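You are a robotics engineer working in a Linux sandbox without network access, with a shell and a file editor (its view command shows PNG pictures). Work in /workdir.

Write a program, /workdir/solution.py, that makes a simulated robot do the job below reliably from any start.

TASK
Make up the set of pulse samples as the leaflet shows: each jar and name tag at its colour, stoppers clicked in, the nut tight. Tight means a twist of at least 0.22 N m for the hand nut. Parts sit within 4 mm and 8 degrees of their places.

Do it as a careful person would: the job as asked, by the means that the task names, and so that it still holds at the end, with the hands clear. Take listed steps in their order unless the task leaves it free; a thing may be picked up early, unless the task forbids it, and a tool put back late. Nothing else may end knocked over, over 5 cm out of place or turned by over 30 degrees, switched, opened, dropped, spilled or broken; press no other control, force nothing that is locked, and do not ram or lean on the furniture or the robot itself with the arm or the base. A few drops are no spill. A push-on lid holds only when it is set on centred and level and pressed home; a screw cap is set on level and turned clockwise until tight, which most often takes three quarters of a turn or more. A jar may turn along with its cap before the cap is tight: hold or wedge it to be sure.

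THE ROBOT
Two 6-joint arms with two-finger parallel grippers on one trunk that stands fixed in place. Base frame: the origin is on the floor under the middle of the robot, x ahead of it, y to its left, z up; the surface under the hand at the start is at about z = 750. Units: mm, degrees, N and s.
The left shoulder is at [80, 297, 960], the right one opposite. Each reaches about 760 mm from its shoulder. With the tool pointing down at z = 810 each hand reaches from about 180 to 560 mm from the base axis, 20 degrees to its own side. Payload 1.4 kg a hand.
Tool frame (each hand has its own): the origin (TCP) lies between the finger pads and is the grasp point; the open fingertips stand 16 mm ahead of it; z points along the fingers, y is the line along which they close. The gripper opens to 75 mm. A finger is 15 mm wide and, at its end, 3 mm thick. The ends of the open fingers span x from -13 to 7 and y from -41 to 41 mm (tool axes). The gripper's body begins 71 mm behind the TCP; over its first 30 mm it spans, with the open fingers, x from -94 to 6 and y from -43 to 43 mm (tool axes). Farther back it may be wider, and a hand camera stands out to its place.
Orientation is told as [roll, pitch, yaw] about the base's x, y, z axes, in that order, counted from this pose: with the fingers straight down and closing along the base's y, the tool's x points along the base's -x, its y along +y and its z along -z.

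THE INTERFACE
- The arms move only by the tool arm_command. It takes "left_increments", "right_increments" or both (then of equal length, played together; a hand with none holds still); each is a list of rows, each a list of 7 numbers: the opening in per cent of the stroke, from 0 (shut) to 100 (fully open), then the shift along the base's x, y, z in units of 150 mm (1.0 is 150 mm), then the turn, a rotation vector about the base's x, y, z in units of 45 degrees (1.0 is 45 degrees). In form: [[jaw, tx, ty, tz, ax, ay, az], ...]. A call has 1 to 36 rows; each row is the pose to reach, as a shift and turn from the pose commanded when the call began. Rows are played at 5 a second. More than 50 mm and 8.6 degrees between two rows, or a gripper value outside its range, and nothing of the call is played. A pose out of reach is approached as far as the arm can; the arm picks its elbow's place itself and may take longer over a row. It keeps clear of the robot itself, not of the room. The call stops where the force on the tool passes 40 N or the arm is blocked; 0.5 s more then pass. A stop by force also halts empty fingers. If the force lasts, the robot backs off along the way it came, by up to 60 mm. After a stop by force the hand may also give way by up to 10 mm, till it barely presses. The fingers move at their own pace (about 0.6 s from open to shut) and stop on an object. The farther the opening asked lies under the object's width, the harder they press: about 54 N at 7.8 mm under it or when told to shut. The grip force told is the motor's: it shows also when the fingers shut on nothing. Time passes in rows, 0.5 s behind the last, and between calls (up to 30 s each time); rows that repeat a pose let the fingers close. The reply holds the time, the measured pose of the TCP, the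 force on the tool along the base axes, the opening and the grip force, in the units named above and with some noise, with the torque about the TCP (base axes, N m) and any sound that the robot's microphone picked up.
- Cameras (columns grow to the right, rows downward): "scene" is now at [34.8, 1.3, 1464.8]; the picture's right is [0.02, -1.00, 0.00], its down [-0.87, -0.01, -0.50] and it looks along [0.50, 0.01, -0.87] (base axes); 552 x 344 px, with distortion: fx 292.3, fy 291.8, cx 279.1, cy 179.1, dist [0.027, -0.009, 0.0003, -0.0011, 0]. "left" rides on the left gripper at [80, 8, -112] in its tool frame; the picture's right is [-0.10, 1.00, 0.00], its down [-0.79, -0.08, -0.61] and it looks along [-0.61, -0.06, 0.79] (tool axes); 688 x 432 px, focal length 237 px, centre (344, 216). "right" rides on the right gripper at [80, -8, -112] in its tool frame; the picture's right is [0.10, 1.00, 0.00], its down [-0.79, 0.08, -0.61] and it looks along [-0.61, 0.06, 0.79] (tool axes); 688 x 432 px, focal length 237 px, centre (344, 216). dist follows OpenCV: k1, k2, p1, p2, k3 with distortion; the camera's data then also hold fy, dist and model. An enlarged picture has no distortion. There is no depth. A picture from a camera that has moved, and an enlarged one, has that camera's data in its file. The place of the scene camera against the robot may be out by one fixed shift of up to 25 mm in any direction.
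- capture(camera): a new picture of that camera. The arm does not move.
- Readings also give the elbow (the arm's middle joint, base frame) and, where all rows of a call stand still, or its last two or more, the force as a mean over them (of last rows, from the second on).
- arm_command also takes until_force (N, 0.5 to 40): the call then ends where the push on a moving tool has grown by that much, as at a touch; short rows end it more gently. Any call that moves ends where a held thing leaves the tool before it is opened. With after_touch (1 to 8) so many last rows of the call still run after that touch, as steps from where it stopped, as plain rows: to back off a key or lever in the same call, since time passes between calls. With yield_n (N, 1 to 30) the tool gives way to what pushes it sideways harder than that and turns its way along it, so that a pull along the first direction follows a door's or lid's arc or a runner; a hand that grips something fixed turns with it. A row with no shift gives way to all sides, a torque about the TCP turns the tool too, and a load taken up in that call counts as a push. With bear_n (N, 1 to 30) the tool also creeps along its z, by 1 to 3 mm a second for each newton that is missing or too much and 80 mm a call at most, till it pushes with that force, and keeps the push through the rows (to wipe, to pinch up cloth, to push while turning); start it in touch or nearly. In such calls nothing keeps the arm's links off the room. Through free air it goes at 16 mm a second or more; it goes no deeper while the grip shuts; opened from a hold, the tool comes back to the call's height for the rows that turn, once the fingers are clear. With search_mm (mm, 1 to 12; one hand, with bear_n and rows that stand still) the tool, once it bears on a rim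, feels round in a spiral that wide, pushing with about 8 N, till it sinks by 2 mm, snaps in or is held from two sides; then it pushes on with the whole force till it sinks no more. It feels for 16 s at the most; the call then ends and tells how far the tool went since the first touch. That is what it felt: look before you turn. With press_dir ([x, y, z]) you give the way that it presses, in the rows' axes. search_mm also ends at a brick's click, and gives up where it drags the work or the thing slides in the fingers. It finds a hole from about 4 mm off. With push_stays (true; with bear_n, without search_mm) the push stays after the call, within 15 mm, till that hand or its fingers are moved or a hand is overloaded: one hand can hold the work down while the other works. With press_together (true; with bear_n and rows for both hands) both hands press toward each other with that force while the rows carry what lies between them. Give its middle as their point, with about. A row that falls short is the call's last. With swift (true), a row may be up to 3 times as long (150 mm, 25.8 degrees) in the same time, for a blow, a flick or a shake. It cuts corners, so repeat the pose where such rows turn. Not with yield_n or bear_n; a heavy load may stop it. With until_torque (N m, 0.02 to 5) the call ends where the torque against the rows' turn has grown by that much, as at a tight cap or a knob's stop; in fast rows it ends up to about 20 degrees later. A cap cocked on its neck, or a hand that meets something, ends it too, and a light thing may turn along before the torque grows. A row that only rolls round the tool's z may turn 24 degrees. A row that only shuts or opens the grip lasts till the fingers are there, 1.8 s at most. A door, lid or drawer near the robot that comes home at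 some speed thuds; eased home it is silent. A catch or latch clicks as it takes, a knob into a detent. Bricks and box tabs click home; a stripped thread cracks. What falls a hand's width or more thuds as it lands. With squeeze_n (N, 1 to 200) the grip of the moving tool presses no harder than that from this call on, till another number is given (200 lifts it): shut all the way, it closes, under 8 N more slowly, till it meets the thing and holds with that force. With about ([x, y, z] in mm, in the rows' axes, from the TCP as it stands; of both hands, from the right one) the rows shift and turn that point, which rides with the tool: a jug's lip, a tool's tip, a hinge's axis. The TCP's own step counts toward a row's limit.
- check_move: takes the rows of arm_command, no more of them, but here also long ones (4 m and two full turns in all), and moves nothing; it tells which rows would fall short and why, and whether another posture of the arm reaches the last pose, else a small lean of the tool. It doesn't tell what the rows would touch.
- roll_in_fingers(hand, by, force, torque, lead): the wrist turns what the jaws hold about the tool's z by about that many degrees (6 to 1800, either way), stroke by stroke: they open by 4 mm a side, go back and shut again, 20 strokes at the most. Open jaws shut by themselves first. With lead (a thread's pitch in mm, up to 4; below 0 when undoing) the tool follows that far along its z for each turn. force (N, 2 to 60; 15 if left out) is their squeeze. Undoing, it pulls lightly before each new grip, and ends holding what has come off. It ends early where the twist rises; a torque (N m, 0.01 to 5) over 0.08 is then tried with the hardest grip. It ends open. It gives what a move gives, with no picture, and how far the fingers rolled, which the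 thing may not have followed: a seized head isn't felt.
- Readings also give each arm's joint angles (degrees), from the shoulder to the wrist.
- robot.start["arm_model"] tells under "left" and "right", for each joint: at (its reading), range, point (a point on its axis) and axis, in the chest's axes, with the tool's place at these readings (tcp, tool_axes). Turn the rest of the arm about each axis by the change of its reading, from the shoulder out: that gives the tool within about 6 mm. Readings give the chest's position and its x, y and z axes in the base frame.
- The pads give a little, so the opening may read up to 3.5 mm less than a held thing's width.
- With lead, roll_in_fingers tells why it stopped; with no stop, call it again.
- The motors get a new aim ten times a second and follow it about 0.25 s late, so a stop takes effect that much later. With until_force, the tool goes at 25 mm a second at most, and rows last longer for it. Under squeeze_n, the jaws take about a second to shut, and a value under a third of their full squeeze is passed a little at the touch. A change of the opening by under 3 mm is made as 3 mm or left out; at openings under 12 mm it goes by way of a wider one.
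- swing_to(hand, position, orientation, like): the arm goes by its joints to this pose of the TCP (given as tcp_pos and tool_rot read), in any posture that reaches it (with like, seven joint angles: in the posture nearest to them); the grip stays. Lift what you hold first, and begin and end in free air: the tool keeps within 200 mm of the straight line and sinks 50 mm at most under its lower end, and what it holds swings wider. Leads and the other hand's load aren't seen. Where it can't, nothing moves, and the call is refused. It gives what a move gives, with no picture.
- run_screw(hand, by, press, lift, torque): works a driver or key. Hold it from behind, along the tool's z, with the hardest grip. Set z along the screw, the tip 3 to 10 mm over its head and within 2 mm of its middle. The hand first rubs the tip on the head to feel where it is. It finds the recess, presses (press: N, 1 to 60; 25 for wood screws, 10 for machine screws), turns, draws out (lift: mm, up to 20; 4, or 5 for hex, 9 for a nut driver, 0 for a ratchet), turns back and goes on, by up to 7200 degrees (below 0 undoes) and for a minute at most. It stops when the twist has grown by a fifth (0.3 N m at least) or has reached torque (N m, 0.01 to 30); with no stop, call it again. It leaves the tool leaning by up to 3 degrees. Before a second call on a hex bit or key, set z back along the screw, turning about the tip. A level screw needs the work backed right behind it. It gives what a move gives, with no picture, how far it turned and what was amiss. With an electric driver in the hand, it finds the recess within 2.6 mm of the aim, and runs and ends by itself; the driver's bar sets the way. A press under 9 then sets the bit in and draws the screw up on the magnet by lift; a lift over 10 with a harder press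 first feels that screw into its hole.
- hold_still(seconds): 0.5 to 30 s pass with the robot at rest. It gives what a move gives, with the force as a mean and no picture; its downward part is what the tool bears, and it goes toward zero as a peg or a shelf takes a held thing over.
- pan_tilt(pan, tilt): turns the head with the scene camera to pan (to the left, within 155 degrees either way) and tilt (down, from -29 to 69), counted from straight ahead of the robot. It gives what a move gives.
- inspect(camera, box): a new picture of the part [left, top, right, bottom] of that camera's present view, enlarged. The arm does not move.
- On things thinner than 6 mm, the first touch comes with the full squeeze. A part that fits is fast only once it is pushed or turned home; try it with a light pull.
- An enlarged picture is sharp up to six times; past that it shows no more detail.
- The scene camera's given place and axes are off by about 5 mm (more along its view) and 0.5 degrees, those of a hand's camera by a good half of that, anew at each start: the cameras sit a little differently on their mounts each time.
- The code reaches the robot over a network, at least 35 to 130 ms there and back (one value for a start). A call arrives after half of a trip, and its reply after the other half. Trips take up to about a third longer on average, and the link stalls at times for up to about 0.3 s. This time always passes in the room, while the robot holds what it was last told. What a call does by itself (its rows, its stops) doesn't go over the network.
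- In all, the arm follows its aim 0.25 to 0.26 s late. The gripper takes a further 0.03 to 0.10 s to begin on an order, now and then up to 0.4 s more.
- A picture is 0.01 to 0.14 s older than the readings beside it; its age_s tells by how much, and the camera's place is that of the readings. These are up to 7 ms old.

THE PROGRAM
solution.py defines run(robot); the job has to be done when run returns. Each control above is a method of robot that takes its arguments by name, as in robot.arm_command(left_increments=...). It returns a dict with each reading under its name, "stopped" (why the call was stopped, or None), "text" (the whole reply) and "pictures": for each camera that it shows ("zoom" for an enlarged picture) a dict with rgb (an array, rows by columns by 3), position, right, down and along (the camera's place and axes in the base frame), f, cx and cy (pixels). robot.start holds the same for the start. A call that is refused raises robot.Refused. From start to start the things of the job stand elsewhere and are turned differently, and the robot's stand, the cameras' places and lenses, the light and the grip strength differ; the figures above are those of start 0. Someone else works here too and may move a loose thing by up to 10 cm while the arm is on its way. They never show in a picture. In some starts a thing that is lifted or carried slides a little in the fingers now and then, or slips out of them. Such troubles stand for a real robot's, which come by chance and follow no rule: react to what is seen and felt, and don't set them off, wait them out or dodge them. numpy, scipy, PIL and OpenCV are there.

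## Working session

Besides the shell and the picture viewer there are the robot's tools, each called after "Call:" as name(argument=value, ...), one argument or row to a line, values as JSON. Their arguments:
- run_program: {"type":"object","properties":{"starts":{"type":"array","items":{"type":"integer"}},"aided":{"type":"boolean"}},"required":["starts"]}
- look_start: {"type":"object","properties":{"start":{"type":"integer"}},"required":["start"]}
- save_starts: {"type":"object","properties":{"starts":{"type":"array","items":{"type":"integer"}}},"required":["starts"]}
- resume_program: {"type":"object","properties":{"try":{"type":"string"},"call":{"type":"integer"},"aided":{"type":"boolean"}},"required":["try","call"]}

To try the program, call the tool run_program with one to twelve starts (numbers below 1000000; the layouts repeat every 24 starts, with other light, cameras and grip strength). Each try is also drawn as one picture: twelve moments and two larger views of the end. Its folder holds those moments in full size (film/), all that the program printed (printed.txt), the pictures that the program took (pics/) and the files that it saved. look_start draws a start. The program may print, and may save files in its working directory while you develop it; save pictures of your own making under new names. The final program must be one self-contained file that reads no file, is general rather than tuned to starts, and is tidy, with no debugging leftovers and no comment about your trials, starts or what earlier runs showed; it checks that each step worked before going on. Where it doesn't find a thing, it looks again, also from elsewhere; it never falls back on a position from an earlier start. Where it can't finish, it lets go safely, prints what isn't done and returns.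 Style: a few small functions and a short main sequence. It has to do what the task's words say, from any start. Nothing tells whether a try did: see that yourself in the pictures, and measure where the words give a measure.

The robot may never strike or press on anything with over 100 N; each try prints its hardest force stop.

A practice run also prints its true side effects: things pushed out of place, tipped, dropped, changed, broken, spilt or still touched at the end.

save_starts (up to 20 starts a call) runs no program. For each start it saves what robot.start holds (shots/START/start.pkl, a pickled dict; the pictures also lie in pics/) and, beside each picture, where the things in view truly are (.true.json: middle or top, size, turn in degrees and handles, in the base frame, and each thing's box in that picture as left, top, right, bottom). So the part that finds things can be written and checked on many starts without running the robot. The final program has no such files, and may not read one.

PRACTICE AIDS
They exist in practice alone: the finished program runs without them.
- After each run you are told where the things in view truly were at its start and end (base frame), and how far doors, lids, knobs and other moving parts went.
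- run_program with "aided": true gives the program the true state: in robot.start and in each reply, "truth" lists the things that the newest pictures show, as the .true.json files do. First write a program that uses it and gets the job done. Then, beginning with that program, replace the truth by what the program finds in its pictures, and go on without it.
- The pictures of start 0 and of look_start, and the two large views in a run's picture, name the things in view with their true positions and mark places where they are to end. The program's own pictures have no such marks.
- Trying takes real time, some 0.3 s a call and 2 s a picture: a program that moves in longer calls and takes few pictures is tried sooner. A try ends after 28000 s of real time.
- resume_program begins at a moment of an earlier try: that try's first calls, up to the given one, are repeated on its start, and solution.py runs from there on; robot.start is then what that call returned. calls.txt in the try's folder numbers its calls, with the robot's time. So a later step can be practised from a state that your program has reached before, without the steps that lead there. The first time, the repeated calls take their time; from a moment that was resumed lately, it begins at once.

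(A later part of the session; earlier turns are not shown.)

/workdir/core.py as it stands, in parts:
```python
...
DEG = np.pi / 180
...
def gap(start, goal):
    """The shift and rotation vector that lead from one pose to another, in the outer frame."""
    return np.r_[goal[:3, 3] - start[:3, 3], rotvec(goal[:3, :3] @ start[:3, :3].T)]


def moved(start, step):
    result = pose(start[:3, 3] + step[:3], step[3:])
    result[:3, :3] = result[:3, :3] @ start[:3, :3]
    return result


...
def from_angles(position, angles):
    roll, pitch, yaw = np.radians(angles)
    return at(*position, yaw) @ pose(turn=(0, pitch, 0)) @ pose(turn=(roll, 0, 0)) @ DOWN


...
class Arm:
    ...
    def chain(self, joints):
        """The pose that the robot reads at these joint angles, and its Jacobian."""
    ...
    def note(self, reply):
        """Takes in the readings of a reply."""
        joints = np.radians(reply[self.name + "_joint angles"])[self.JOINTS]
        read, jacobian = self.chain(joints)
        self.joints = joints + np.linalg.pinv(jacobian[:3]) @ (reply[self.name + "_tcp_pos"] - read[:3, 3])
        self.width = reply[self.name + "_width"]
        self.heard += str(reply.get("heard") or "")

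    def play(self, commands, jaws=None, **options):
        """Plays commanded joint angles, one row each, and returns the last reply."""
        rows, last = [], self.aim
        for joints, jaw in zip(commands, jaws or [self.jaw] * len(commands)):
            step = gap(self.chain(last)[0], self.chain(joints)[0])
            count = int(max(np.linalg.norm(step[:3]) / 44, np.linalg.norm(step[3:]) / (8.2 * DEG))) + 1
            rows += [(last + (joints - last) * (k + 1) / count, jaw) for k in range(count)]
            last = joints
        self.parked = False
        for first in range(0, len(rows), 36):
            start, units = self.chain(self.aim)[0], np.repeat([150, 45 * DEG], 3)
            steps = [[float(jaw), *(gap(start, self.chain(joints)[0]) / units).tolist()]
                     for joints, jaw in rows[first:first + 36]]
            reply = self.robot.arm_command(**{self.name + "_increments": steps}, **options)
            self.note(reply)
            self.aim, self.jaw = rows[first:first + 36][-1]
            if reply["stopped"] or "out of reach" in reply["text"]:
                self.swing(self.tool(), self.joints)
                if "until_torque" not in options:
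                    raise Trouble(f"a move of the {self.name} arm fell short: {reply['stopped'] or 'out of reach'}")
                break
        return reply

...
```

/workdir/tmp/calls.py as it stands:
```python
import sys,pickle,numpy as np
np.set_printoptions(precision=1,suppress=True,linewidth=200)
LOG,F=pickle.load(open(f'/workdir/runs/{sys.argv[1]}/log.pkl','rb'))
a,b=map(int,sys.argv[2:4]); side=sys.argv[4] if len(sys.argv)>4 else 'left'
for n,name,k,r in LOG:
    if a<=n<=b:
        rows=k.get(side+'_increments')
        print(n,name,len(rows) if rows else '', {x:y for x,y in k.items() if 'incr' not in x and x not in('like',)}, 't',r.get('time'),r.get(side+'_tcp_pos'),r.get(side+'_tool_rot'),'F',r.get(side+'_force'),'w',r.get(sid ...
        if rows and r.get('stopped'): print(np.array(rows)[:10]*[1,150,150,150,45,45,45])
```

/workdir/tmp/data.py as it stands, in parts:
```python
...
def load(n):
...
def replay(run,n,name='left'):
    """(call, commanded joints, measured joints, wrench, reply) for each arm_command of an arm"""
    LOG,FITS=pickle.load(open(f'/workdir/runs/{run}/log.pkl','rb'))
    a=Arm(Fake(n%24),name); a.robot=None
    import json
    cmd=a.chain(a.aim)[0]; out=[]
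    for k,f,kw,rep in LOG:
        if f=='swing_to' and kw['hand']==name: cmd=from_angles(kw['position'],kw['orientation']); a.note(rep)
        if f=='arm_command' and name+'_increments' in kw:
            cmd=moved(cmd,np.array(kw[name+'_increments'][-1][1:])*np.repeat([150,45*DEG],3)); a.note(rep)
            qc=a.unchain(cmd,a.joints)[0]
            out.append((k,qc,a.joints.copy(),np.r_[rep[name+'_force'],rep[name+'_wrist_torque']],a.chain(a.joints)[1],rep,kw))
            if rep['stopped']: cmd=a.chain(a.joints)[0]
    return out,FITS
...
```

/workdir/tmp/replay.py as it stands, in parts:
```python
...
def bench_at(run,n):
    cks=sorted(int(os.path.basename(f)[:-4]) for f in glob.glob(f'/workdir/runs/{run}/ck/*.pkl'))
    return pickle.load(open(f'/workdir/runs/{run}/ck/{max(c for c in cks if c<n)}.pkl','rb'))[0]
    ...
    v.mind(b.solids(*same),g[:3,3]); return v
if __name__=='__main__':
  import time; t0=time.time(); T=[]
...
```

Call:
run_program(
  starts=[27,41,36,34,39,30],
)

```text
start 27: the program ran to its end; ended at 195 s after 111 calls; force stops 0; side effects: none; picture: runs/031_start27/film.png
truly, at the start (base frame, mm): black sample jar middle [504.0, 417.0, 781.0], turned 171.0 degrees; black name tag middle [556.0, 69.0, 772.0], turned -84.0 degrees; red sample jar middle [297.0, 254.0, 781.0], turned 33.0 degrees; red name tag middle [542.0, -185.0, 772.0], turned -91.0 degrees; green sample jar middle [480.0, 343.0, 781.0], turned -167.0 degrees; green name tag middle [550.0, 135.0, 772.0], turned -84.0 degrees; yellow sample jar middle [615.0, 443.0, 781.0], turned -89.0 degrees; yellow name tag middle [543.0, 200.0, 772.0], turned -84.0 degrees; white sample jar middle [391.0, 414.0, 781.0], turned -23.0 degrees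; white name tag middle [545.0, -53.0, 772.0], turned -91.0 degrees; orange sample jar middle [302.0, 422.0, 781.0], turned 147.0 degrees; orange name tag middle [544.0, -119.0, 772.0], turned -91.0 degrees; keeper bar middle [654.0, 24.0, 769.0], turned -92.0 degrees; small stopper middle [401.0, -238.0, 765.0], turned 10.0 degrees; small stopper middle [403.0, -422.0, 765.0], turned -85.0 degrees; small stopper middle [485.0, -330.0, 765.0], turned 67.0 degrees
truly, at the end (base frame, mm): black sample jar middle [504.0, 417.0, 781.0], turned 171.0 degrees; black name tag middle [556.0, 69.0, 772.0], turned -84.0 degrees; red sample jar middle [297.0, 254.0, 781.0], turned 33.0 degrees; red name tag middle [542.0, -185.0, 772.0], turned -91.0 degrees; green sample jar middle [480.0, 343.0, 781.0], turned -167.0 degrees; green name tag middle [550.0, 135.0, 772.0], turned -84.0 degrees; yellow sample jar middle [615.0, 443.0, 781.0], turned -89.0 degrees; yellow name tag middle [543.0, 200.0, 772.0], turned -84.0 degrees; white sample jar middle [391.0, 414.0, 781.0], turned -23.0 degrees; white name tag middle [545.0, -53.0, 772.0], turned -91.0 degrees; orange sample jar middle [302.0, 422.0, 781.0], turned 147.0 degrees; orange name tag middle [544.0, -119.0, 772.0], turned -91.0 degrees; keeper bar middle [461.0, 29.0, 829.0], turned -90.0 degrees; small stopper middle [401.0, -238.0, 765.0], turned 10.0 degrees; small stopper middle [403.0, -422.0, 765.0], turned -85.0 degrees; small stopper middle [485.0, -330.0, 765.0], turned 67.0 degrees
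Setback: a move of the right arm fell short: stopped in row 5 (right hand): the held thing left the tool; the commanded pose is now the measured one
real 258s calls 111

start 41: the program ran to its end; ended at 151 s after 87 calls; force stops 0; side effects: none; picture: runs/031_start41/film.png
truly, at the start (base frame, mm): black sample jar middle [540.0, 369.0, 781.0], turned -179.0 degrees; black name tag middle [554.0, 36.0, 772.0], turned -84.0 degrees; red sample jar middle [274.0, 146.0, 781.0], turned 158.0 degrees; red name tag middle [539.0, -239.0, 772.0], turned -90.0 degrees; green sample jar middle [536.0, 265.0, 781.0], turned -69.0 degrees; green name tag middle [546.0, 102.0, 772.0], turned -84.0 degrees; yellow sample jar middle [380.0, 498.0, 781.0], turned 140.0 degrees; yellow name tag middle [539.0, 167.0, 772.0], turned -84.0 degrees; white sample jar middle [362.0, 291.0, 781.0], turned -168.0 degrees; white name tag middle [538.0, -107.0, 772.0], turned -90.0 degrees; orange sample jar middle [389.0, 418.0, 781.0], turned -76.0 degrees; orange name tag middle [539.0, -173.0, 772.0], turned -90.0 degrees; keeper bar middle [652.0, 6.0, 769.0], turned -94.0 degrees; small stopper middle [377.0, -309.0, 765.0], turned -37.0 degrees; small stopper middle [321.0, -432.0, 765.0], turned 179.0 degrees; small stopper middle [447.0, -350.0, 765.0], turned 85.0 degrees
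truly, at the end (base frame, mm): black sample jar middle [540.0, 369.0, 781.0], turned -179.0 degrees; black name tag middle [554.0, 36.0, 772.0], turned -84.0 degrees; red sample jar middle [274.0, 146.0, 781.0], turned 158.0 degrees; red name tag middle [539.0, -239.0, 772.0], turned -90.0 degrees; green sample jar middle [536.0, 265.0, 781.0], turned -69.0 degrees; green name tag middle [546.0, 102.0, 772.0], turned -84.0 degrees; yellow sample jar middle [380.0, 498.0, 781.0], turned 140.0 degrees; yellow name tag middle [539.0, 167.0, 772.0], turned -84.0 degrees; white sample jar middle [362.0, 291.0, 781.0], turned -168.0 degrees; white name tag middle [538.0, -107.0, 772.0], turned -90.0 degrees; orange sample jar middle [389.0, 418.0, 781.0], turned -76.0 degrees; orange name tag middle [539.0, -173.0, 772.0], turned -90.0 degrees; keeper bar middle [461.0, -21.0, 829.0], turned -90.0 degrees; small stopper middle [377.0, -309.0, 765.0], turned -37.0 degrees; small stopper middle [321.0, -432.0, 765.0], turned 179.0 degrees; small stopper middle [447.0, -350.0, 765.0], turned 85.0 degrees
real 195s calls 87

start 36: the program ran to its end; ended at 144 s after 83 calls; force stops 0; side effects: none; picture: runs/031_start36/film.png
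truly, at the start (base frame, mm): black sample jar middle [575.0, 236.0, 781.0], turned 173.0 degrees; black name tag middle [550.0, -16.0, 772.0], turned -88.0 degrees; red sample jar middle [411.0, 202.0, 781.0], turned 174.0 degrees; red name tag middle [549.0, -243.0, 772.0], turned -92.0 degrees; green sample jar middle [485.0, 250.0, 781.0], turned 167.0 degrees; green name tag middle [548.0, 50.0, 772.0], turned -88.0 degrees; yellow sample jar middle [443.0, 326.0, 781.0], turned -84.0 degrees; yellow name tag middle [546.0, 116.0, 772.0], turned -88.0 degrees; white sample jar middle [311.0, 187.0, 781.0], turned 116.0 degrees; white name tag middle [555.0, -111.0, 772.0], turned -92.0 degrees; orange sample jar middle [267.0, 376.0, 781.0], turned 31.0 degrees; orange name tag middle [552.0, -177.0, 772.0], turned -92.0 degrees; keeper bar middle [620.0, -74.0, 769.0], turned -89.0 degrees; small stopper middle [211.0, -382.0, 765.0], turned 69.0 degrees; small stopper middle [302.0, -479.0, 765.0], turned -46.0 degrees; small stopper middle [342.0, -354.0, 765.0], turned -29.0 degrees
truly, at the end (base frame, mm): black sample jar middle [575.0, 236.0, 781.0], turned 173.0 degrees; black name tag middle [550.0, -16.0, 772.0], turned -88.0 degrees; red sample jar middle [411.0, 202.0, 781.0], turned 174.0 degrees; red name tag middle [549.0, -243.0, 772.0], turned -92.0 degrees; green sample jar middle [485.0, 250.0, 781.0], turned 167.0 degrees; green name tag middle [548.0, 50.0, 772.0], turned -88.0 degrees; yellow sample jar middle [443.0, 326.0, 781.0], turned -84.0 degrees; yellow name tag middle [546.0, 116.0, 772.0], turned -88.0 degrees; white sample jar middle [311.0, 187.0, 781.0], turned 116.0 degrees; white name tag middle [555.0, -111.0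, 772.0], turned -92.0 degrees; orange sample jar middle [267.0, 376.0, 781.0], turned 31.0 degrees; orange name tag middle [552.0, -177.0, 772.0], turned -92.0 degrees; keeper bar middle [460.0, -70.0, 829.0], turned -90.0 degrees; small stopper middle [211.0, -382.0, 765.0], turned 69.0 degrees; small stopper middle [302.0, -479.0, 765.0], turned -46.0 degrees; small stopper middle [342.0, -354.0, 765.0], turned -29.0 degrees
real 194s calls 83

start 34: the program ran to its end; ended at 147 s after 85 calls; force stops 0; side effects: none; picture: runs/031_start34/film.png
truly, at the start (base frame, mm): black sample jar middle [532.0, 436.0, 781.0], turned 122.0 degrees; black name tag middle [535.0, 103.0, 772.0], turned -98.0 degrees; red sample jar middle [318.0, 285.0, 781.0], turned -32.0 degrees; red name tag middle [556.0, -161.0, 772.0], turned -83.0 degrees; green sample jar middle [448.0, 320.0, 781.0], turned -32.0 degrees; green name tag middle [544.0, 169.0, 772.0], turned -98.0 degrees; yellow sample jar middle [583.0, 560.0, 781.0], turned 68.0 degrees; yellow name tag middle [553.0, 234.0, 772.0], turned -98.0 degrees; white sample jar middle [339.0, 371.0, 781.0], turned 121.0 degrees; white name tag middle [541.0, -30.0, 772.0], turned -83.0 degrees; orange sample jar middle [453.0, 533.0, 781.0], turned -26.0 degrees; orange name tag middle [549.0, -95.0, 772.0], turned -83.0 degrees; keeper bar middle [629.0, 48.0, 769.0], turned -92.0 degrees; small stopper middle [318.0, -375.0, 765.0], turned -158.0 degrees; small stopper middle [424.0, -548.0, 765.0], turned 27.0 degrees; small stopper middle [485.0, -338.0, 765.0], turned 165.0 degrees
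truly, at the end (base frame, mm): black sample jar middle [532.0, 436.0, 781.0], turned 122.0 degrees; black name tag middle [535.0, 103.0, 772.0], turned -98.0 degrees; red sample jar middle [318.0, 285.0, 781.0], turned -32.0 degrees; red name tag middle [556.0, -161.0, 772.0], turned -83.0 degrees; green sample jar middle [448.0, 320.0, 781.0], turned -32.0 degrees; green name tag middle [544.0, 169.0, 772.0], turned -98.0 degrees; yellow sample jar middle [583.0, 560.0, 781.0], turned 68.0 degrees; yellow name tag middle [553.0, 234.0, 772.0], turned -98.0 degrees; white sample jar middle [339.0, 371.0, 781.0], turned 121.0 degrees; white name tag middle [541.0, -30.0, 772.0], turned -83.0 degrees; orange sample jar middle [453.0, 533.0, 781.0], turned -26.0 degrees; orange name tag middle [549.0, -95.0, 772.0], turned -83.0 degrees; keeper bar middle [459.0, 29.0, 829.0], turned -90.0 degrees; small stopper middle [318.0, -375.0, 765.0], turned -158.0 degrees; small stopper middle [424.0, -548.0, 765.0], turned 27.0 degrees; small stopper middle [485.0, -338.0, 765.0], turned 165.0 degrees
real 202s calls 85

start 39: the program ran to its end; ended at 147 s after 85 calls; force stops 0; side effects: none; picture: runs/031_start39/film.png
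truly, at the start (base frame, mm): black sample jar middle [461.0, 537.0, 781.0], turned -68.0 degrees; black name tag middle [533.0, 173.0, 772.0], turned -91.0 degrees; red sample jar middle [320.0, 439.0, 781.0], turned 31.0 degrees; red name tag middle [556.0, -60.0, 772.0], turned -92.0 degrees; green sample jar middle [607.0, 413.0, 781.0], turned 155.0 degrees; green name tag middle [534.0, 239.0, 772.0], turned -91.0 degrees; yellow sample jar middle [541.0, 576.0, 781.0], turned 10.0 degrees; yellow name tag middle [535.0, 305.0, 772.0], turned -91.0 degrees; white sample jar middle [261.0, 533.0, 781.0], turned 112.0 degrees; white name tag middle [560.0, 72.0, 772.0], turned -92.0 degrees; orange sample jar middle [357.0, 661.0, 781.0], turned 157.0 degrees; orange name tag middle [558.0, 6.0, 772.0], turned -92.0 degrees; keeper bar middle [619.0, 130.0, 769.0], turned -90.0 degrees; small stopper middle [349.0, -118.0, 765.0], turned -33.0 degrees; small stopper middle [288.0, -275.0, 765.0], turned -147.0 degrees; small stopper middle [416.0, -223.0, 765.0], turned -91.0 degrees
truly, at the end (base frame, mm): black sample jar middle [461.0, 537.0, 781.0], turned -68.0 degrees; black name tag middle [533.0, 173.0, 772.0], turned -91.0 degrees; red sample jar middle [320.0, 439.0, 781.0], turned 31.0 degrees; red name tag middle [556.0, -60.0, 772.0], turned -92.0 degrees; green sample jar middle [607.0, 413.0, 781.0], turned 155.0 degrees; green name tag middle [534.0, 239.0, 772.0], turned -91.0 degrees; yellow sample jar middle [541.0, 576.0, 781.0], turned 10.0 degrees; yellow name tag middle [535.0, 305.0, 772.0], turned -91.0 degrees; white sample jar middle [261.0, 533.0, 781.0], turned 112.0 degrees; white name tag middle [560.0, 72.0, 772.0],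 turned -92.0 degrees; orange sample jar middle [357.0, 661.0, 781.0], turned 157.0 degrees; orange name tag middle [558.0, 6.0, 772.0], turned -92.0 degrees; keeper bar middle [459.0, 130.0, 829.0], turned -90.0 degrees; small stopper middle [349.0, -118.0, 765.0], turned -33.0 degrees; small stopper middle [288.0, -275.0, 765.0], turned -147.0 degrees; small stopper middle [416.0, -223.0, 765.0], turned -91.0 degrees
real 189s calls 85

start 30: the program ran to its end; ended at 175 s after 96 calls; force stops 0; side effects: none; picture: runs/031_start30/film.png
truly, at the start (base frame, mm): black sample jar middle [534.0, 375.0, 781.0], turned -5.0 degrees; black name tag middle [547.0, 91.0, 772.0], turned -93.0 degrees; red sample jar middle [301.0, 219.0, 781.0], turned -96.0 degrees; red name tag middle [556.0, -177.0, 772.0], turned -91.0 degrees; green sample jar middle [464.0, 323.0, 781.0], turned -76.0 degrees; green name tag middle [551.0, 157.0, 772.0], turned -93.0 degrees; yellow sample jar middle [648.0, 483.0, 781.0], turned 111.0 degrees; yellow name tag middle [555.0, 223.0, 772.0], turned -93.0 degrees; white sample jar middle [385.0, 318.0, 781.0], turned -30.0 degrees; white name tag middle [559.0, -45.0, 772.0], turned -91.0 degrees; orange sample jar middle [391.0, 494.0, 781.0], turned 162.0 degrees; orange name tag middle [557.0, -111.0, 772.0], turned -91.0 degrees; keeper bar middle [645.0, -9.0, 769.0], turned -93.0 degrees; small stopper middle [312.0, -299.0, 765.0], turned -76.0 degrees; small stopper middle [445.0, -523.0, 765.0], turned -112.0 degrees; small stopper middle [554.0, -282.0, 765.0], turned -125.0 degrees
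truly, at the end (base frame, mm): black sample jar middle [534.0, 375.0, 781.0], turned -5.0 degrees; black name tag middle [547.0, 91.0, 772.0], turned -93.0 degrees; red sample jar middle [301.0, 219.0, 781.0], turned -96.0 degrees; red name tag middle [556.0, -177.0, 772.0], turned -91.0 degrees; green sample jar middle [464.0, 323.0, 781.0], turned -76.0 degrees; green name tag middle [551.0, 157.0, 772.0], turned -93.0 degrees; yellow sample jar middle [648.0, 483.0, 781.0], turned 111.0 degrees; yellow name tag middle [555.0, 223.0, 772.0], turned -93.0 degrees; white sample jar middle [385.0, 318.0, 781.0], turned -30.0 degrees; white name tag middle [559.0, -45.0, 772.0], turned -91.0 degrees; orange sample jar middle [391.0, 494.0, 781.0], turned 162.0 degrees; orange name tag middle [557.0, -111.0, 772.0], turned -91.0 degrees; keeper bar middle [460.0, 31.0, 829.0], turned -90.0 degrees; small stopper middle [312.0, -299.0, 765.0], turned -76.0 degrees; small stopper middle [445.0, -523.0, 765.0], turned -112.0 degrees; small stopper middle [554.0, -282.0, 765.0], turned -125.0 degrees
real 236s calls 96
```

```bash
cd /workdir && for s in 27 41 36 34 39 30; do echo == $s; awk '/^keeper bar/{f=1} f' runs/031_start$s/log.txt | grep -v "search\|trim" | cut -c1-130; done; python3 tmp/calls.py 031_start27 66 82 right | cut -c1-200
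```

```text
== 27
keeper bar right tilt 34 [658.55  20.9  763.99] -> [466.74  25.33 823.5 ]
   [65] see keeper bar: 0.95 d[ 0.92 -0.51 -2.22] r[-0.02 -0.01  0.18]
      descend 3.1
      descend 0.5
   [70] see keeper bar: 0.92 d[-1.09  2.27 -0.16] r[-0.01  0.1   0.18]
   at grip [-1.02 -0.02  0.82]
   [73] held keeper bar: 0.94 d[0.03 0.76 1.09] r[ 0.39  0.05 -0.34]
   [74] arm_command stopped=stopped in row 5 (right hand): the held thing left the tool; the commanded pose is now the measured on
FAILED a move of the right arm fell short: stopped in row 5 (right hand): the held thing left the tool; the commanded pose is now 
SETBACK a move of the right arm fell short: stopped in row 5 (right hand): the held thing left the tool; the commanded pose is now
keeper bar left tilt 26 [656.92  17.08 763.99] -> [466.74  25.31 823.5 ]
   [91] see keeper bar: 0.89 d[ 3.38 -0.59 -1.85] r[-0.06 -0.   -0.04]
      descend -0.2
   [96] see keeper bar: 0.99 d[-0.58 -1.93 -0.43] r[-0.05 -0.   -0.17]
   at grip [-0.08  1.57  0.02]
   [99] held keeper bar: 0.92 d[-0.42 -1.52  0.92] r[0.01 0.03 0.19]
   [101] held keeper bar: 0.87 d[-0.05 -0.97 -0.47] r[ 0.08  0.03 -0.03]
   tray [ 0.92 -1.31  1.65 -0.16  0.06 -0.09] 359
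   hover error [-55.44  -4.92  -4.18] [-0.29  0.01 -0.36]
   sunk [-1.47  0.67 -9.78] [-0.76  0.12]
   lowered [-0.   -0.89 -1.59]
   [109] see keeper bar: 0.92 d[ 0.8  -0.33 -1.09] r[-0.   -0.04 -0.28]
   rests [ 1.78 -1.49  0.55]
CHECKPOINT 109 t=None
== 41
keeper bar right tilt 34 [659.25   7.9  763.99] -> [469.32 -18.27 823.5 ]
   [65] see keeper bar: 0.93 d[ 1.93  0.19 -0.7 ] r[ 0.11 -0.    0.08]
      descend 4.8
      descend 3.8
      descend -2.4
   [72] see keeper bar: 0.94 d[-1.01  1.74 -0.54] r[0.09 0.11 0.18]
   at grip [-2.   -1.58 -1.63]
   [75] held keeper bar: 0.94 d[1.07 1.21 0.98] r[-0.05  0.04 -0.82]
   [77] held keeper bar: 0.30 d[ 0.5   0.35 -0.46] r[ 0.27  0.01 -0.05]
   [77] held keeper bar: 0.93 d[  2.02   0.33 -11.78] r[-4.68  0.1  -0.75]
   tray [ 0.77  1.04  1.64  0.28 -0.06  0.08] 290
   hover error [-53.74   0.33  -3.46] [ 5.48 -0.52  1.48]
   sunk [-0.61  1.11 -6.23] [-1.08 -1.51]
   lowered [ 0.64  0.98 -1.13]
   [85] see keeper bar: 0.87 d[-0.07  1.34 -0.81] r[-0.01  0.03  0.13]
   rests [0.65 2.12 0.84]
CHECKPOINT 85 t=None
== 36
keeper bar right tilt 33 [625.49 -84.12 763.99] -> [467.09 -79.42 823.5 ]
   [65] see keeper bar: 0.97 d[ 2.53  0.56 -0.59] r[ 0.26  0.02 -0.01]
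      descend -1.9
   [68] see keeper bar: 0.89 d[-0.29  0.46 -0.71] r[ 0.02  0.01 -0.05]
   at grip [ 0.05  1.66 -1.26]
   [71] held keeper bar: 0.87 d[-0.59  0.6   0.79] r[ 0.12 -0.    0.  ]
   [73] held keeper bar: 0.84 d[ 0.02 -0.05  0.13] r[-0.09 -0.01  0.  ]
   tray [ 1.5   1.69  1.49  0.29 -0.19  0.13] 240
   hover error [-55.26   1.55  -3.77] [ 0.68 -0.51  0.06]
   sunk [-1.53 -0.89 -6.95] [0.04 0.09]
   lowered [ 0.22 -1.03 -1.39]
   [81] see keeper bar: 0.91 d[-0.05  0.97 -0.57] r[0.02 0.01 0.1 ]
   rests [1.27 2.39 0.92]
CHECKPOINT 81 t=None
== 34
keeper bar left tilt 33 [633.73  54.64 763.99] -> [466.69  35.45 823.5 ]
   [65] see keeper bar: 0.96 d[ 3.74 -1.66 -2.07] r[-0.1   0.06 -0.1 ]
      descend -0.6
   [69] see keeper bar: 0.92 d[ 0.48 -1.13  0.05] r[-0.01  0.06 -0.05]
   at grip [-3.59  1.08 -1.06]
   [72] held keeper bar: 0.94 d[-0.66 -1.1   1.83] r[0.01 0.03 0.39]
   [74] held keeper bar: 0.91 d[-0.01 -0.23 -0.11] r[ 0.03  0.05 -0.  ]
   tray [ 0.1  -1.52  1.88 -0.09  0.09 -0.19] 217
   hover error [-54.5   -3.28  -1.31] [-0.4  -0.47 -0.14]
   sunk [-0.11  0.64 -2.91] [-0.41 -0.35]
   rocked [ 0.61  1.53 -8.52] [-2.23 -0.63]
   lowered [ 0.02 -1.09 -1.19]
   [83] see keeper bar: 0.96 d[-0.7  -0.33 -1.42] r[-0.02  0.02 -0.31]
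   rests [-0.51 -1.76  0.46]
CHECKPOINT 83 t=None
== 39
keeper bar left tilt 17 [618.73 142.84 763.99] -> [461.6  143.28 823.48]
   [63] see keeper bar: 0.88 d[ 4.41  0.23 -2.96] r[ 0.09 -0.04 -0.01]
      descend 7.5
      descend -4.8
   [69] see keeper bar: 0.91 d[-0.69 -1.59 -0.5 ] r[-0.09 -0.03 -0.22]
   at grip [-2.64  0.66 -3.9 ]
   [72] held keeper bar: 0.86 d[-0.94 -0.38  1.12] r[0.21 0.   0.14]
   [74] held keeper bar: 0.89 d[0.03 0.39 0.34] r[0.11 0.01 0.07]
   tray [ 1.46 -0.78  1.38 -0.    0.09 -0.1 ] 251
   hover error [-53.73  -4.2   -2.45] [-0.14 -0.39 -0.5 ]
   sunk [-0.79  1.   -3.96] [-0.1  -0.54]
   rocked [-0.12  1.61 -4.13] [-0.81 -1.13]
   rocked [ 0.37  0.43 -8.92] [-2.46  0.65]
   lowered [-0.37  0.08 -1.77]
   [83] see keeper bar: 0.86 d[-1.27  0.15 -1.67] r[ 0.07 -0.01 -0.13]
   rests [ 0.27 -0.62 -0.28]
CHECKPOINT 83 t=None
== 30
keeper bar right tilt 24 [642.68 -23.75 763.99] -> [460.1   16.07 823.51]
   [65] see keeper bar: 0.96 d[ 2.49  1.13 -1.57] r[ 0.08 -0.02  0.09]
      descend 12.5
      descend 11.9
      descend 11.4
   [72] see keeper bar: 0.46 d[-0.   -5.23 -2.75] r[ 0.   -0.    0.27]
      descend 12.6
      descend 11.7
      descend 11.3
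   at grip [ 6.41  2.68 11.31]
      descend 3.6
      descend -3.2
   [81] see keeper bar: 0.94 d[ 5.53  0.4  -0.65] r[ 0.05  0.04 -2.65]
   at grip [ 1.16 -0.15 -1.98]
   [84] held keeper bar: 0.88 d[-3.3   0.16 -1.75] r[-0.65 -0.03  1.01]
   [86] held keeper bar: 0.88 d[-0.18 -0.25 -2.41] r[-1.1  -0.01  0.09]
   tray [-0.08  1.77  1.83  0.21 -0.    0.2 ] 280
   hover error [-54.04   3.47  -3.44] [ 1.4  -0.67  0.41]
   sunk [-1.15 -0.44 -8.37] [-0.43 -0.22]
   lowered [-0.15 -1.12 -1.31]
   [94] see keeper bar: 0.95 d[ 0.06  1.55 -1.3 ] r[-0.08  0.03  0.18]
   rests [-0.02  3.13  0.53]
CHECKPOINT 94 t=None
66 arm_command 8 {} t 111.8 [649.2, -115.0, 785.7] [-21.0, -30.6, 96.5] F [-2.9, 0.0, 2.2] w 49.9 g 0.1  
67 arm_command 19 {} t 116.2 [646.9, -114.5, 785.2] [-20.4, -30.4, 96.5] F [-0.9, 0.1, -0.8] w 49.9 g 0.1  
68 arm_command 9 {} t 118.6 [645.8, -114.3, 783.2] [-20.2, -30.3, 96.5] F [-4.4, -1.5, 1.3] w 49.9 g 0.1  
69 arm_command 9 {} t 121.0 [644.2, -114.4, 780.5] [-19.8, -30.3, 96.3] F [-2.0, -1.0, 1.8] w 49.9 g 0.1  
70 inspect  {'camera': 'right', 'box': [47, 67, 620, 427]} t None None None F None w None g None  
71 arm_command 4 {} t 122.6 [644.8, -114.1, 781.8] [-20.0, -30.3, 96.4] F [-2.6, -0.8, -1.3] w 39.8 g 57.2  
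72 arm_command 4 {} t 124.0 [645.8, -113.8, 797.7] [-19.9, -30.4, 96.4] F [-0.2, -0.4, -4.2] w 39.8 g 57.6  
73 capture  {'camera': 'right'} t None None None F None w None g None  
74 arm_command 21 {} t 126.0 [649.3, -112.1, 852.5] [-21.8, -30.6, 97.4] F [0.6, -0.3, 1.0] w 0.0 g 38.0  stopped in row 5 (right hand): the held thing left the tool;
[[  0.   -1.3   0.2  17.8  -0.2   0.2  -0. ]
 [  0.   -2.9  -0.3  41.6  -0.2   0.2   0. ]
 [  0.   -2.9  -0.3  41.6  -0.2   0.2   0. ]
 [  0.   -2.9  -0.3  41.6  -0.2   0.2   0. ]
 [  0.  -11.6   2.3  33.2  -0.4   0.9  -0.2]
 [  0.  -19.3   1.5  35.   -0.6   0.8  -0.3]
 [  0.  -29.1   1.8  37.3  -0.6   0.8  -0.2]
 [  0.  -40.3   2.   40.   -0.6   0.7  -0. ]
 [  0.  -52.7   2.3  43.   -0.6   0.6   0.2]
 [  0.  -65.7   2.7  46.1  -0.6   0.5   0.4]]
75 swing_to  {'hand': 'right', 'position': [649.2990737365237, -112.09970017955084, 852.5004153581398], 'orientation': [-21.859838756352254, -30.63680901925694, 97.49561893676618]} t 126.8 [649.5, -11
76 arm_command 4 {} t 128.2 [648.7, -113.1, 850.5] [-21.5, -30.6, 97.2] F [8.2, 0.9, 0.7] w 50.4 g 0.0  
77 arm_command 5 {} t 129.7 [638.8, -114.2, 858.7] [-20.2, -30.3, 96.5] F [6.8, 0.2, -1.9] w 50.4 g 0.1  
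78 arm_command 3 {} t 131.0 [626.6, -119.6, 928.5] [-21.4, -30.4, 97.1] F [1.4, 0.7, -1.2] w 50.4 g 0.0  
79 swing_to  {'hand': 'right', 'position': [50.61852607326864, -498.9629155519988, 990.2532334608967], 'orientation': [1.102663677915461, -0.7056712438532189, -87.83869157100835]} t 133.1 [52.9, -505.
80 capture  {'camera': 'scene'} t None None None F None w None g None  
81 inspect  {'camera': 'scene', 'box': [197, 108, 410, 240]} t None None None F None w None g None  
82 capture  {'camera': 'scene'} t None None None F None w None g None  
```

```bash
cd /workdir && for s in 30 39 41; do awk '/^keeper bar/{f=1} f' runs/031_start$s/log.txt | grep -v "search" | head -9| cut -c1-130; done; python3 tmp/calls.py 031_start30 64 82 right | cut -c1-200;  python3 tmp/calls.py 031_start39 62 70 left | cut -c1-200
```

```text
keeper bar right tilt 24 [642.68 -23.75 763.99] -> [460.1   16.07 823.51]
   [65] see keeper bar: 0.96 d[ 2.49  1.13 -1.57] r[ 0.08 -0.02  0.09]
      trim 0 [-3.02  0.05] 15.6 0.15
      trim 1 [-1.06 -1.04] 16.4 -0.16
      descend 12.5
      descend 11.9
      descend 11.4
   [72] see keeper bar: 0.46 d[-0.   -5.23 -2.75] r[ 0.   -0.    0.27]
      descend 12.6
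keeper bar left tilt 17 [618.73 142.84 763.99] -> [461.6  143.28 823.48]
   [63] see keeper bar: 0.88 d[ 4.41  0.23 -2.96] r[ 0.09 -0.04 -0.01]
      trim 0 [2.27 1.03] 6.1 0.15
      trim 1 [0.34 1.17] 8.0 0.20
      descend 7.5
      descend -4.8
   [69] see keeper bar: 0.91 d[-0.69 -1.59 -0.5 ] r[-0.09 -0.03 -0.22]
   at grip [-2.64  0.66 -3.9 ]
   [72] held keeper bar: 0.86 d[-0.94 -0.38  1.12] r[0.21 0.   0.14]
keeper bar right tilt 34 [659.25   7.9  763.99] -> [469.32 -18.27 823.5 ]
   [65] see keeper bar: 0.93 d[ 1.93  0.19 -0.7 ] r[ 0.11 -0.    0.08]
      trim 0 [2.09 0.75] 4.8 0.23
      trim 1 [ 0.69 -0.25] 5.9 0.11
      descend 4.8
      descend 3.8
      descend -2.4
   [72] see keeper bar: 0.94 d[-1.01  1.74 -0.54] r[0.09 0.11 0.18]
   at grip [-2.   -1.58 -1.63]
64 arm_command 13 {} t 109.1 [620.8, -167.8, 808.7] [-14.6, -23.4, 89.5] F [-4.8, -0.9, 1.8] w 49.7 g 0.1  
65 inspect  {'camera': 'right', 'box': [40, 72, 613, 432]} t None None None F None w None g None  
66 arm_command 4 {} t 110.8 [634.7, -162.6, 809.4] [-16.8, -24.0, 90.5] F [-5.0, -0.8, 2.1] w 49.7 g 0.1  
67 arm_command 8 {} t 113.0 [641.8, -163.9, 796.9] [-17.6, -24.2, 90.6] F [-5.6, -0.2, 2.3] w 49.7 g 0.2  
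68 arm_command 19 {} t 117.4 [639.8, -163.0, 797.6] [-17.1, -24.1, 90.6] F [0.4, -0.1, 0.9] w 49.7 g 0.0  
69 arm_command 9 {} t 119.8 [638.9, -162.5, 793.7] [-16.8, -24.1, 90.6] F [-11.6, -1.8, 3.9] w 49.7 g 0.0  
70 arm_command 9 {} t 122.2 [639.0, -162.5, 793.1] [-16.8, -24.1, 90.6] F [-11.1, -2.8, 6.8] w 49.7 g 0.0  
71 arm_command 9 {} t 124.6 [639.6, -163.2, 792.6] [-16.8, -24.1, 90.5] F [0.7, 0.1, 8.7] w 49.7 g 0.0  
72 inspect  {'camera': 'right', 'box': [50, 72, 623, 432]} t None None None F None w None g None  
73 arm_command 9 {} t 127.3 [640.1, -161.8, 793.8] [-17.0, -24.1, 90.7] F [-13.1, -2.7, 3.3] w 49.7 g 0.1  
74 arm_command 9 {} t 129.7 [640.3, -162.3, 792.9] [-16.9, -24.1, 90.6] F [-14.3, -3.3, 6.5] w 49.7 g 0.1  
75 arm_command 9 {} t 132.1 [640.6, -162.3, 792.5] [-17.0, -24.1, 90.6] F [-6.0, -1.3, 8.2] w 49.7 g 0.1  
76 arm_command 5 {} t 133.7 [635.1, -161.7, 803.2] [-16.6, -24.2, 90.3] F [13.1, 1.3, -1.9] w 49.7 g 0.2  
77 arm_command 3 {} t 134.9 [625.7, -164.8, 795.2] [-14.5, -23.3, 89.4] F [14.1, 1.9, -2.9] w 49.7 g 0.0  
78 arm_command 6 {} t 136.8 [635.4, -165.4, 785.2] [-15.8, -23.7, 89.8] F [-3.5, -1.5, 0.8] w 49.7 g 0.1  
79 arm_command 9 {} t 139.2 [635.8, -164.1, 784.7] [-15.9, -23.9, 90.0] F [0.4, 1.7, 2.0] w 49.7 g 0.1  
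80 arm_command 9 {} t 141.6 [633.3, -164.8, 777.8] [-15.2, -23.7, 89.7] F [-10.4, -1.9, 2.1] w 49.7 g 0.0  
81 inspect  {'camera': 'right', 'box': [41, 72, 614, 432]} t None None None F None w None g None  
82 arm_command 4 {} t 143.2 [633.8, -164.1, 778.9] [-15.3, -23.7, 89.7] F [-9.2, -0.5, -0.1] w 40.5 g 52.7  
62 arm_command 14 {} t 95.2 [605.7, 129.8, 814.7] [17.7, -12.7, -93.3] F [0.3, 0.2, 1.9] w 49.9 g 0.1  
63 inspect  {'camera': 'left', 'box': [58, 0, 631, 360]} t None None None F None w None g None  
64 arm_command 4 {} t 96.9 [612.9, 128.6, 807.1] [18.1, -12.8, -93.6] F [-12.3, 2.8, 0.7] w 49.9 g 0.0  
65 arm_command 7 {} t 98.9 [617.5, 127.6, 788.9] [18.0, -12.7, -93.7] F [-9.9, 2.5, 1.1] w 49.9 g 0.0  
66 arm_command 19 {} t 103.4 [619.7, 127.4, 790.9] [18.7, -12.4, -93.7] F [-7.5, 1.9, 0.0] w 49.9 g 0.1  
67 arm_command 9 {} t 105.8 [620.4, 126.8, 790.4] [18.7, -12.4, -93.7] F [0.8, 0.1, 2.5] w 49.9 g 0.0  
68 arm_command 9 {} t 108.2 [615.9, 128.2, 777.7] [17.4, -12.0, -93.5] F [-9.7, 3.7, 2.3] w 49.9 g 0.1  
69 inspect  {'camera': 'left', 'box': [64, 21, 637, 381]} t None None None F None w None g None  
70 arm_command 4 {} t 109.8 [616.3, 127.8, 779.1] [17.5, -12.0, -93.5] F [-1.6, 1.1, 0.6] w 40.3 g 57.3  
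```

```bash
cd /workdir && cat > tmp/joints.py <<'EOF'
import sys,pickle,glob,os,numpy as np
sys.path.insert(0,'/workdir')
from core import *
np.set_printoptions(precision=2,suppress=True,linewidth=200)
def history(run,name):
    LOG,F=pickle.load(open(f'/workdir/runs/{run}/log.pkl','rb'))
    b=pickle.load(open(sorted(glob.glob(f'/workdir/runs/{run}/ck/*.pkl'),key=lambda f:int(os.path.basename(f)[:-4]))[0],'rb'))[0]
    a=[a for a in b.arms if a.name==name][0]
    def unchain(goal,q):
        for _ in range(20):
            now,J=a.chain(q); q=q+np.linalg.pinv(J*np.repeat([1,200],3)[:,None])@(gap(now,goal)*np.repeat([1,200],3))
        return q
    cmd=None; out=[]
    for k,f,kw,rep in LOG:
        if f=='swing_to' and kw['hand']==name: cmd=from_angles(kw['position'],kw['orientation']); a.note(rep); out.append((k,'swing',unchain(cmd,a.joints),a.joints.copy(),rep,0))
        if f=='arm_command' and name+'_increments' in kw and cmd is not None:
            rows=kw[name+'_increments']
            cmd=moved(cmd,np.array(rows[-1][1:])*np.repeat([150,45*DEG],3)); a.note(rep)
            out.append((k,'cmd',unchain(cmd,a.joints),a.joints.copy(),rep,len(rows)))
    return a,out
if __name__=='__main__':
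    a,out=history(sys.argv[1],sys.argv[4]); print(a.friction/DEG); last=None
    for k,f,qc,q,rep,n in out:
        if int(sys.argv[2])<=k<=int(sys.argv[3]): print(k,f,n,'q',q/DEG,'dq',(q-last)/DEG,'cmd-q',(qc-q)/DEG)
        last=q
EOF
python3 tmp/joints.py 031_start30 63 82 right; python3 tmp/joints.py 031_start39 61 70 left
```

```text
[[0.36 1.18 1.09 0.62 0.74 0.58]
 [0.44 1.59 1.26 0.72 0.61 0.64]]
63 swing 0 q [ 12.89  53.24  34.39  71.76  70.37 -69.81] dq [103.92  59.33 -72.86  -5.27 -17.45 -68.4 ] cmd-q [-0.88  0.73 -1.89  0.79  0.74 -1.18]
64 cmd 13 q [ 11.9   62.78  49.58  47.29  71.2  -71.2 ] dq [ -0.99   9.54  15.19 -24.47   0.83  -1.4 ] cmd-q [-0.21  1.95 -0.41 -0.62  0.6  -0.23]
66 cmd 4 q [ 12.08  65.24  45.29  46.97  71.08 -71.1 ] dq [ 0.18  2.46 -4.29 -0.32 -0.12  0.1 ] cmd-q [ 0.01  1.47 -0.52 -0.1  -0.57  0.22]
67 cmd 8 q [ 11.82  67.54  43.85  45.41  71.1  -71.12] dq [-0.26  2.31 -1.45 -1.56  0.02 -0.01] cmd-q [-0.34  2.42 -0.88 -0.02 -0.78 -0.36]
68 cmd 19 q [ 11.92  67.46  43.71  46.07  71.   -71.2 ] dq [ 0.1  -0.08 -0.14  0.66 -0.1  -0.09] cmd-q [-0.13 -0.01  0.03  0.15 -0.13  0.02]
69 cmd 9 q [ 11.98  67.92  43.59  46.07  70.98 -71.2 ] dq [ 0.06  0.46 -0.12 -0.   -0.02  0.  ] cmd-q [-0.1   2.59  0.01  0.15 -0.11  0.02]
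70 cmd 9 q [ 11.98  68.03  43.49  46.07  70.98 -71.2 ] dq [-0.    0.11 -0.09  0.    0.    0.  ] cmd-q [-0.03  3.43 -0.01  0.15 -0.11  0.02]
71 cmd 9 q [ 11.91  68.24  43.19  46.16  71.   -71.21] dq [-0.07  0.21 -0.3   0.09  0.02 -0.  ] cmd-q [ 0.04  4.1   0.2   0.06 -0.13  0.02]
73 cmd 9 q [ 12.03  68.23  43.    46.19  70.99 -71.2 ] dq [ 0.12 -0.02 -0.19  0.02 -0.01  0.  ] cmd-q [-0.04  2.93 -0.64  0.04 -0.12  0.02]
74 cmd 9 q [ 11.97  68.41  42.83  46.23  70.98 -71.19] dq [-0.06  0.18 -0.17  0.04 -0.01  0.01] cmd-q [ 0.02  3.37  0.07 -0.01 -0.11  0.01]
75 cmd 9 q [ 11.96  68.52  42.72  46.21  70.98 -71.2 ] dq [-0.01  0.11 -0.11 -0.02  0.   -0.  ] cmd-q [-0.03  4.17  0.01  0.01 -0.11  0.01]
76 cmd 5 q [ 12.13  66.14  44.88  46.65  70.99 -70.91] dq [ 0.16 -2.38  2.16  0.44  0.01  0.29] cmd-q [ 0.32 -1.68  0.34  1.08  0.36  0.43]
77 cmd 3 q [ 12.14  65.82  46.71  47.2   71.39 -70.9 ] dq [ 0.01 -0.32  1.83  0.54  0.39  0.01] cmd-q [ 0.09 -2.09  0.29  1.07  0.42  0.25]
78 cmd 6 q [ 11.86  68.28  44.51  45.72  71.28 -71.09] dq [-0.28  2.46 -2.2  -1.47 -0.11 -0.19] cmd-q [-0.26  1.71 -1.41 -0.15 -0.82 -0.53]
79 cmd 9 q [ 11.92  68.37  44.49  45.5   71.09 -71.1 ] dq [ 0.06  0.09 -0.02 -0.22 -0.19 -0.  ] cmd-q [-0.1   1.79 -0.11  0.07 -0.63 -0.53]
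80 cmd 9 q [ 11.91  68.94  44.74  45.42  71.1  -71.1 ] dq [-0.01  0.57  0.24 -0.08  0.01  0.  ] cmd-q [-0.02  1.52 -0.37  0.15 -0.64 -0.53]
82 cmd 4 q [ 11.96  68.91  44.58  45.47  71.08 -71.1 ] dq [ 0.05 -0.03 -0.16  0.05 -0.01 -0.01] cmd-q [ 0.03  0.29 -0.71  0.32  0.09  0.15]
[[0.37 1.12 0.89 0.67 0.59 0.69]
 [0.41 1.45 1.03 0.75 0.76 0.83]]
61 swing 0 q [ 20.26  51.84  34.54  72.59  81.41 -67.42] dq [113.7   59.38 -73.99  -2.26  -8.02 -60.51] cmd-q [-0.66  2.29 -2.84  0.97  1.79 -3.18]
62 cmd 14 q [ 19.51  60.6   52.62  46.12  83.4  -70.6 ] dq [ -0.74   8.76  18.08 -26.47   1.98  -3.18] cmd-q [-0.41  1.83  0.23 -0.72  0.44 -0.8 ]
64 cmd 4 q [ 19.34  63.02  49.8   46.18  83.22 -71.  ] dq [-0.17  2.42 -2.82  0.06 -0.18 -0.41] cmd-q [-0.47  1.79 -1.41  1.01 -0.18 -0.69]
65 cmd 7 q [ 19.29  66.08  47.97  45.08  83.2  -71.1 ] dq [-0.06  3.06 -1.82 -1.1  -0.01 -0.1 ] cmd-q [-0.6   1.84 -1.22 -0.77 -0.57 -0.77]
66 cmd 19 q [ 19.41  65.95  47.99  44.62  83.8  -71.1 ] dq [ 0.12 -0.13  0.02 -0.46  0.6   0.01] cmd-q [-0.14  0.08 -0.17 -0.06 -0.02 -0.06]
67 cmd 9 q [ 19.44  66.25  47.52  44.75  83.79 -71.09] dq [ 0.03  0.3  -0.47  0.13 -0.01  0.01] cmd-q [-0.05  1.87  0.32 -0.19 -0.01 -0.07]
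68 cmd 9 q [ 19.46  67.33  47.92  44.61  83.81 -71.1 ] dq [ 0.02  1.08  0.4  -0.14  0.02 -0.01] cmd-q [-0.04  1.57 -0.55 -0.05 -0.03 -0.06]
70 cmd 4 q [ 19.48  67.26  47.78  44.7   83.81 -71.  ] dq [ 0.02 -0.08 -0.14  0.09 -0.    0.1 ] cmd-q [-0.05 -0.58  1.1  -0.67 -0.17 -0.02]
```

```bash
cd /workdir; ls; cat solution.py | head -30; cat tmp/sol_full.py; cat build.sh; cat final.py; wc -l src/*.py
```

```text
__pycache__
build.sh
core.py
dev.py
final.py
kin.py
mont.py
pics
runs
shots
solution.py
src
start0
summ.py
tiles.py
tmp
vis.py
import sys; sys.path.insert(0,'/workdir')
from dev import only
run=only(lambda b:[[b.bar]])
import sys; sys.path.insert(0,'/workdir')
from dev import full as run
#!/bin/bash
cd /workdir; cat src/*.py > core.py
"""Builds the self-contained solution from src/ (drops the DEBUG lines)."""
import glob,re,sys
text="\n\n\n".join(open(f).read().strip("\n") for f in sorted(glob.glob('src/*.py')))+"\n"
text=text.replace('def DEBUG(*a):\n    print(*a)\n\n\n','')
text="".join(l for l in text.splitlines(True) if not l.strip().startswith('DEBUG('))
text=text.replace(" as trouble:\n        arm.failures",":\n        arm.failures")
assert 'DEBUG' not in text
open(sys.argv[1],'w').write(text)
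compile(text,'s','exec')
print(len(text.splitlines()),'lines; longest',max(map(len,text.splitlines())))
  125 src/a_base.py
  338 src/b_vision.py
  185 src/b_z_parts.py
  308 src/c_arm.py
  107 src/d_scene.py
   89 src/e_bench.py
  100 src/f_plan.py
  214 src/g_carry.py
   65 src/h_nut.py
   71 src/i_main.py
 1602 total
```

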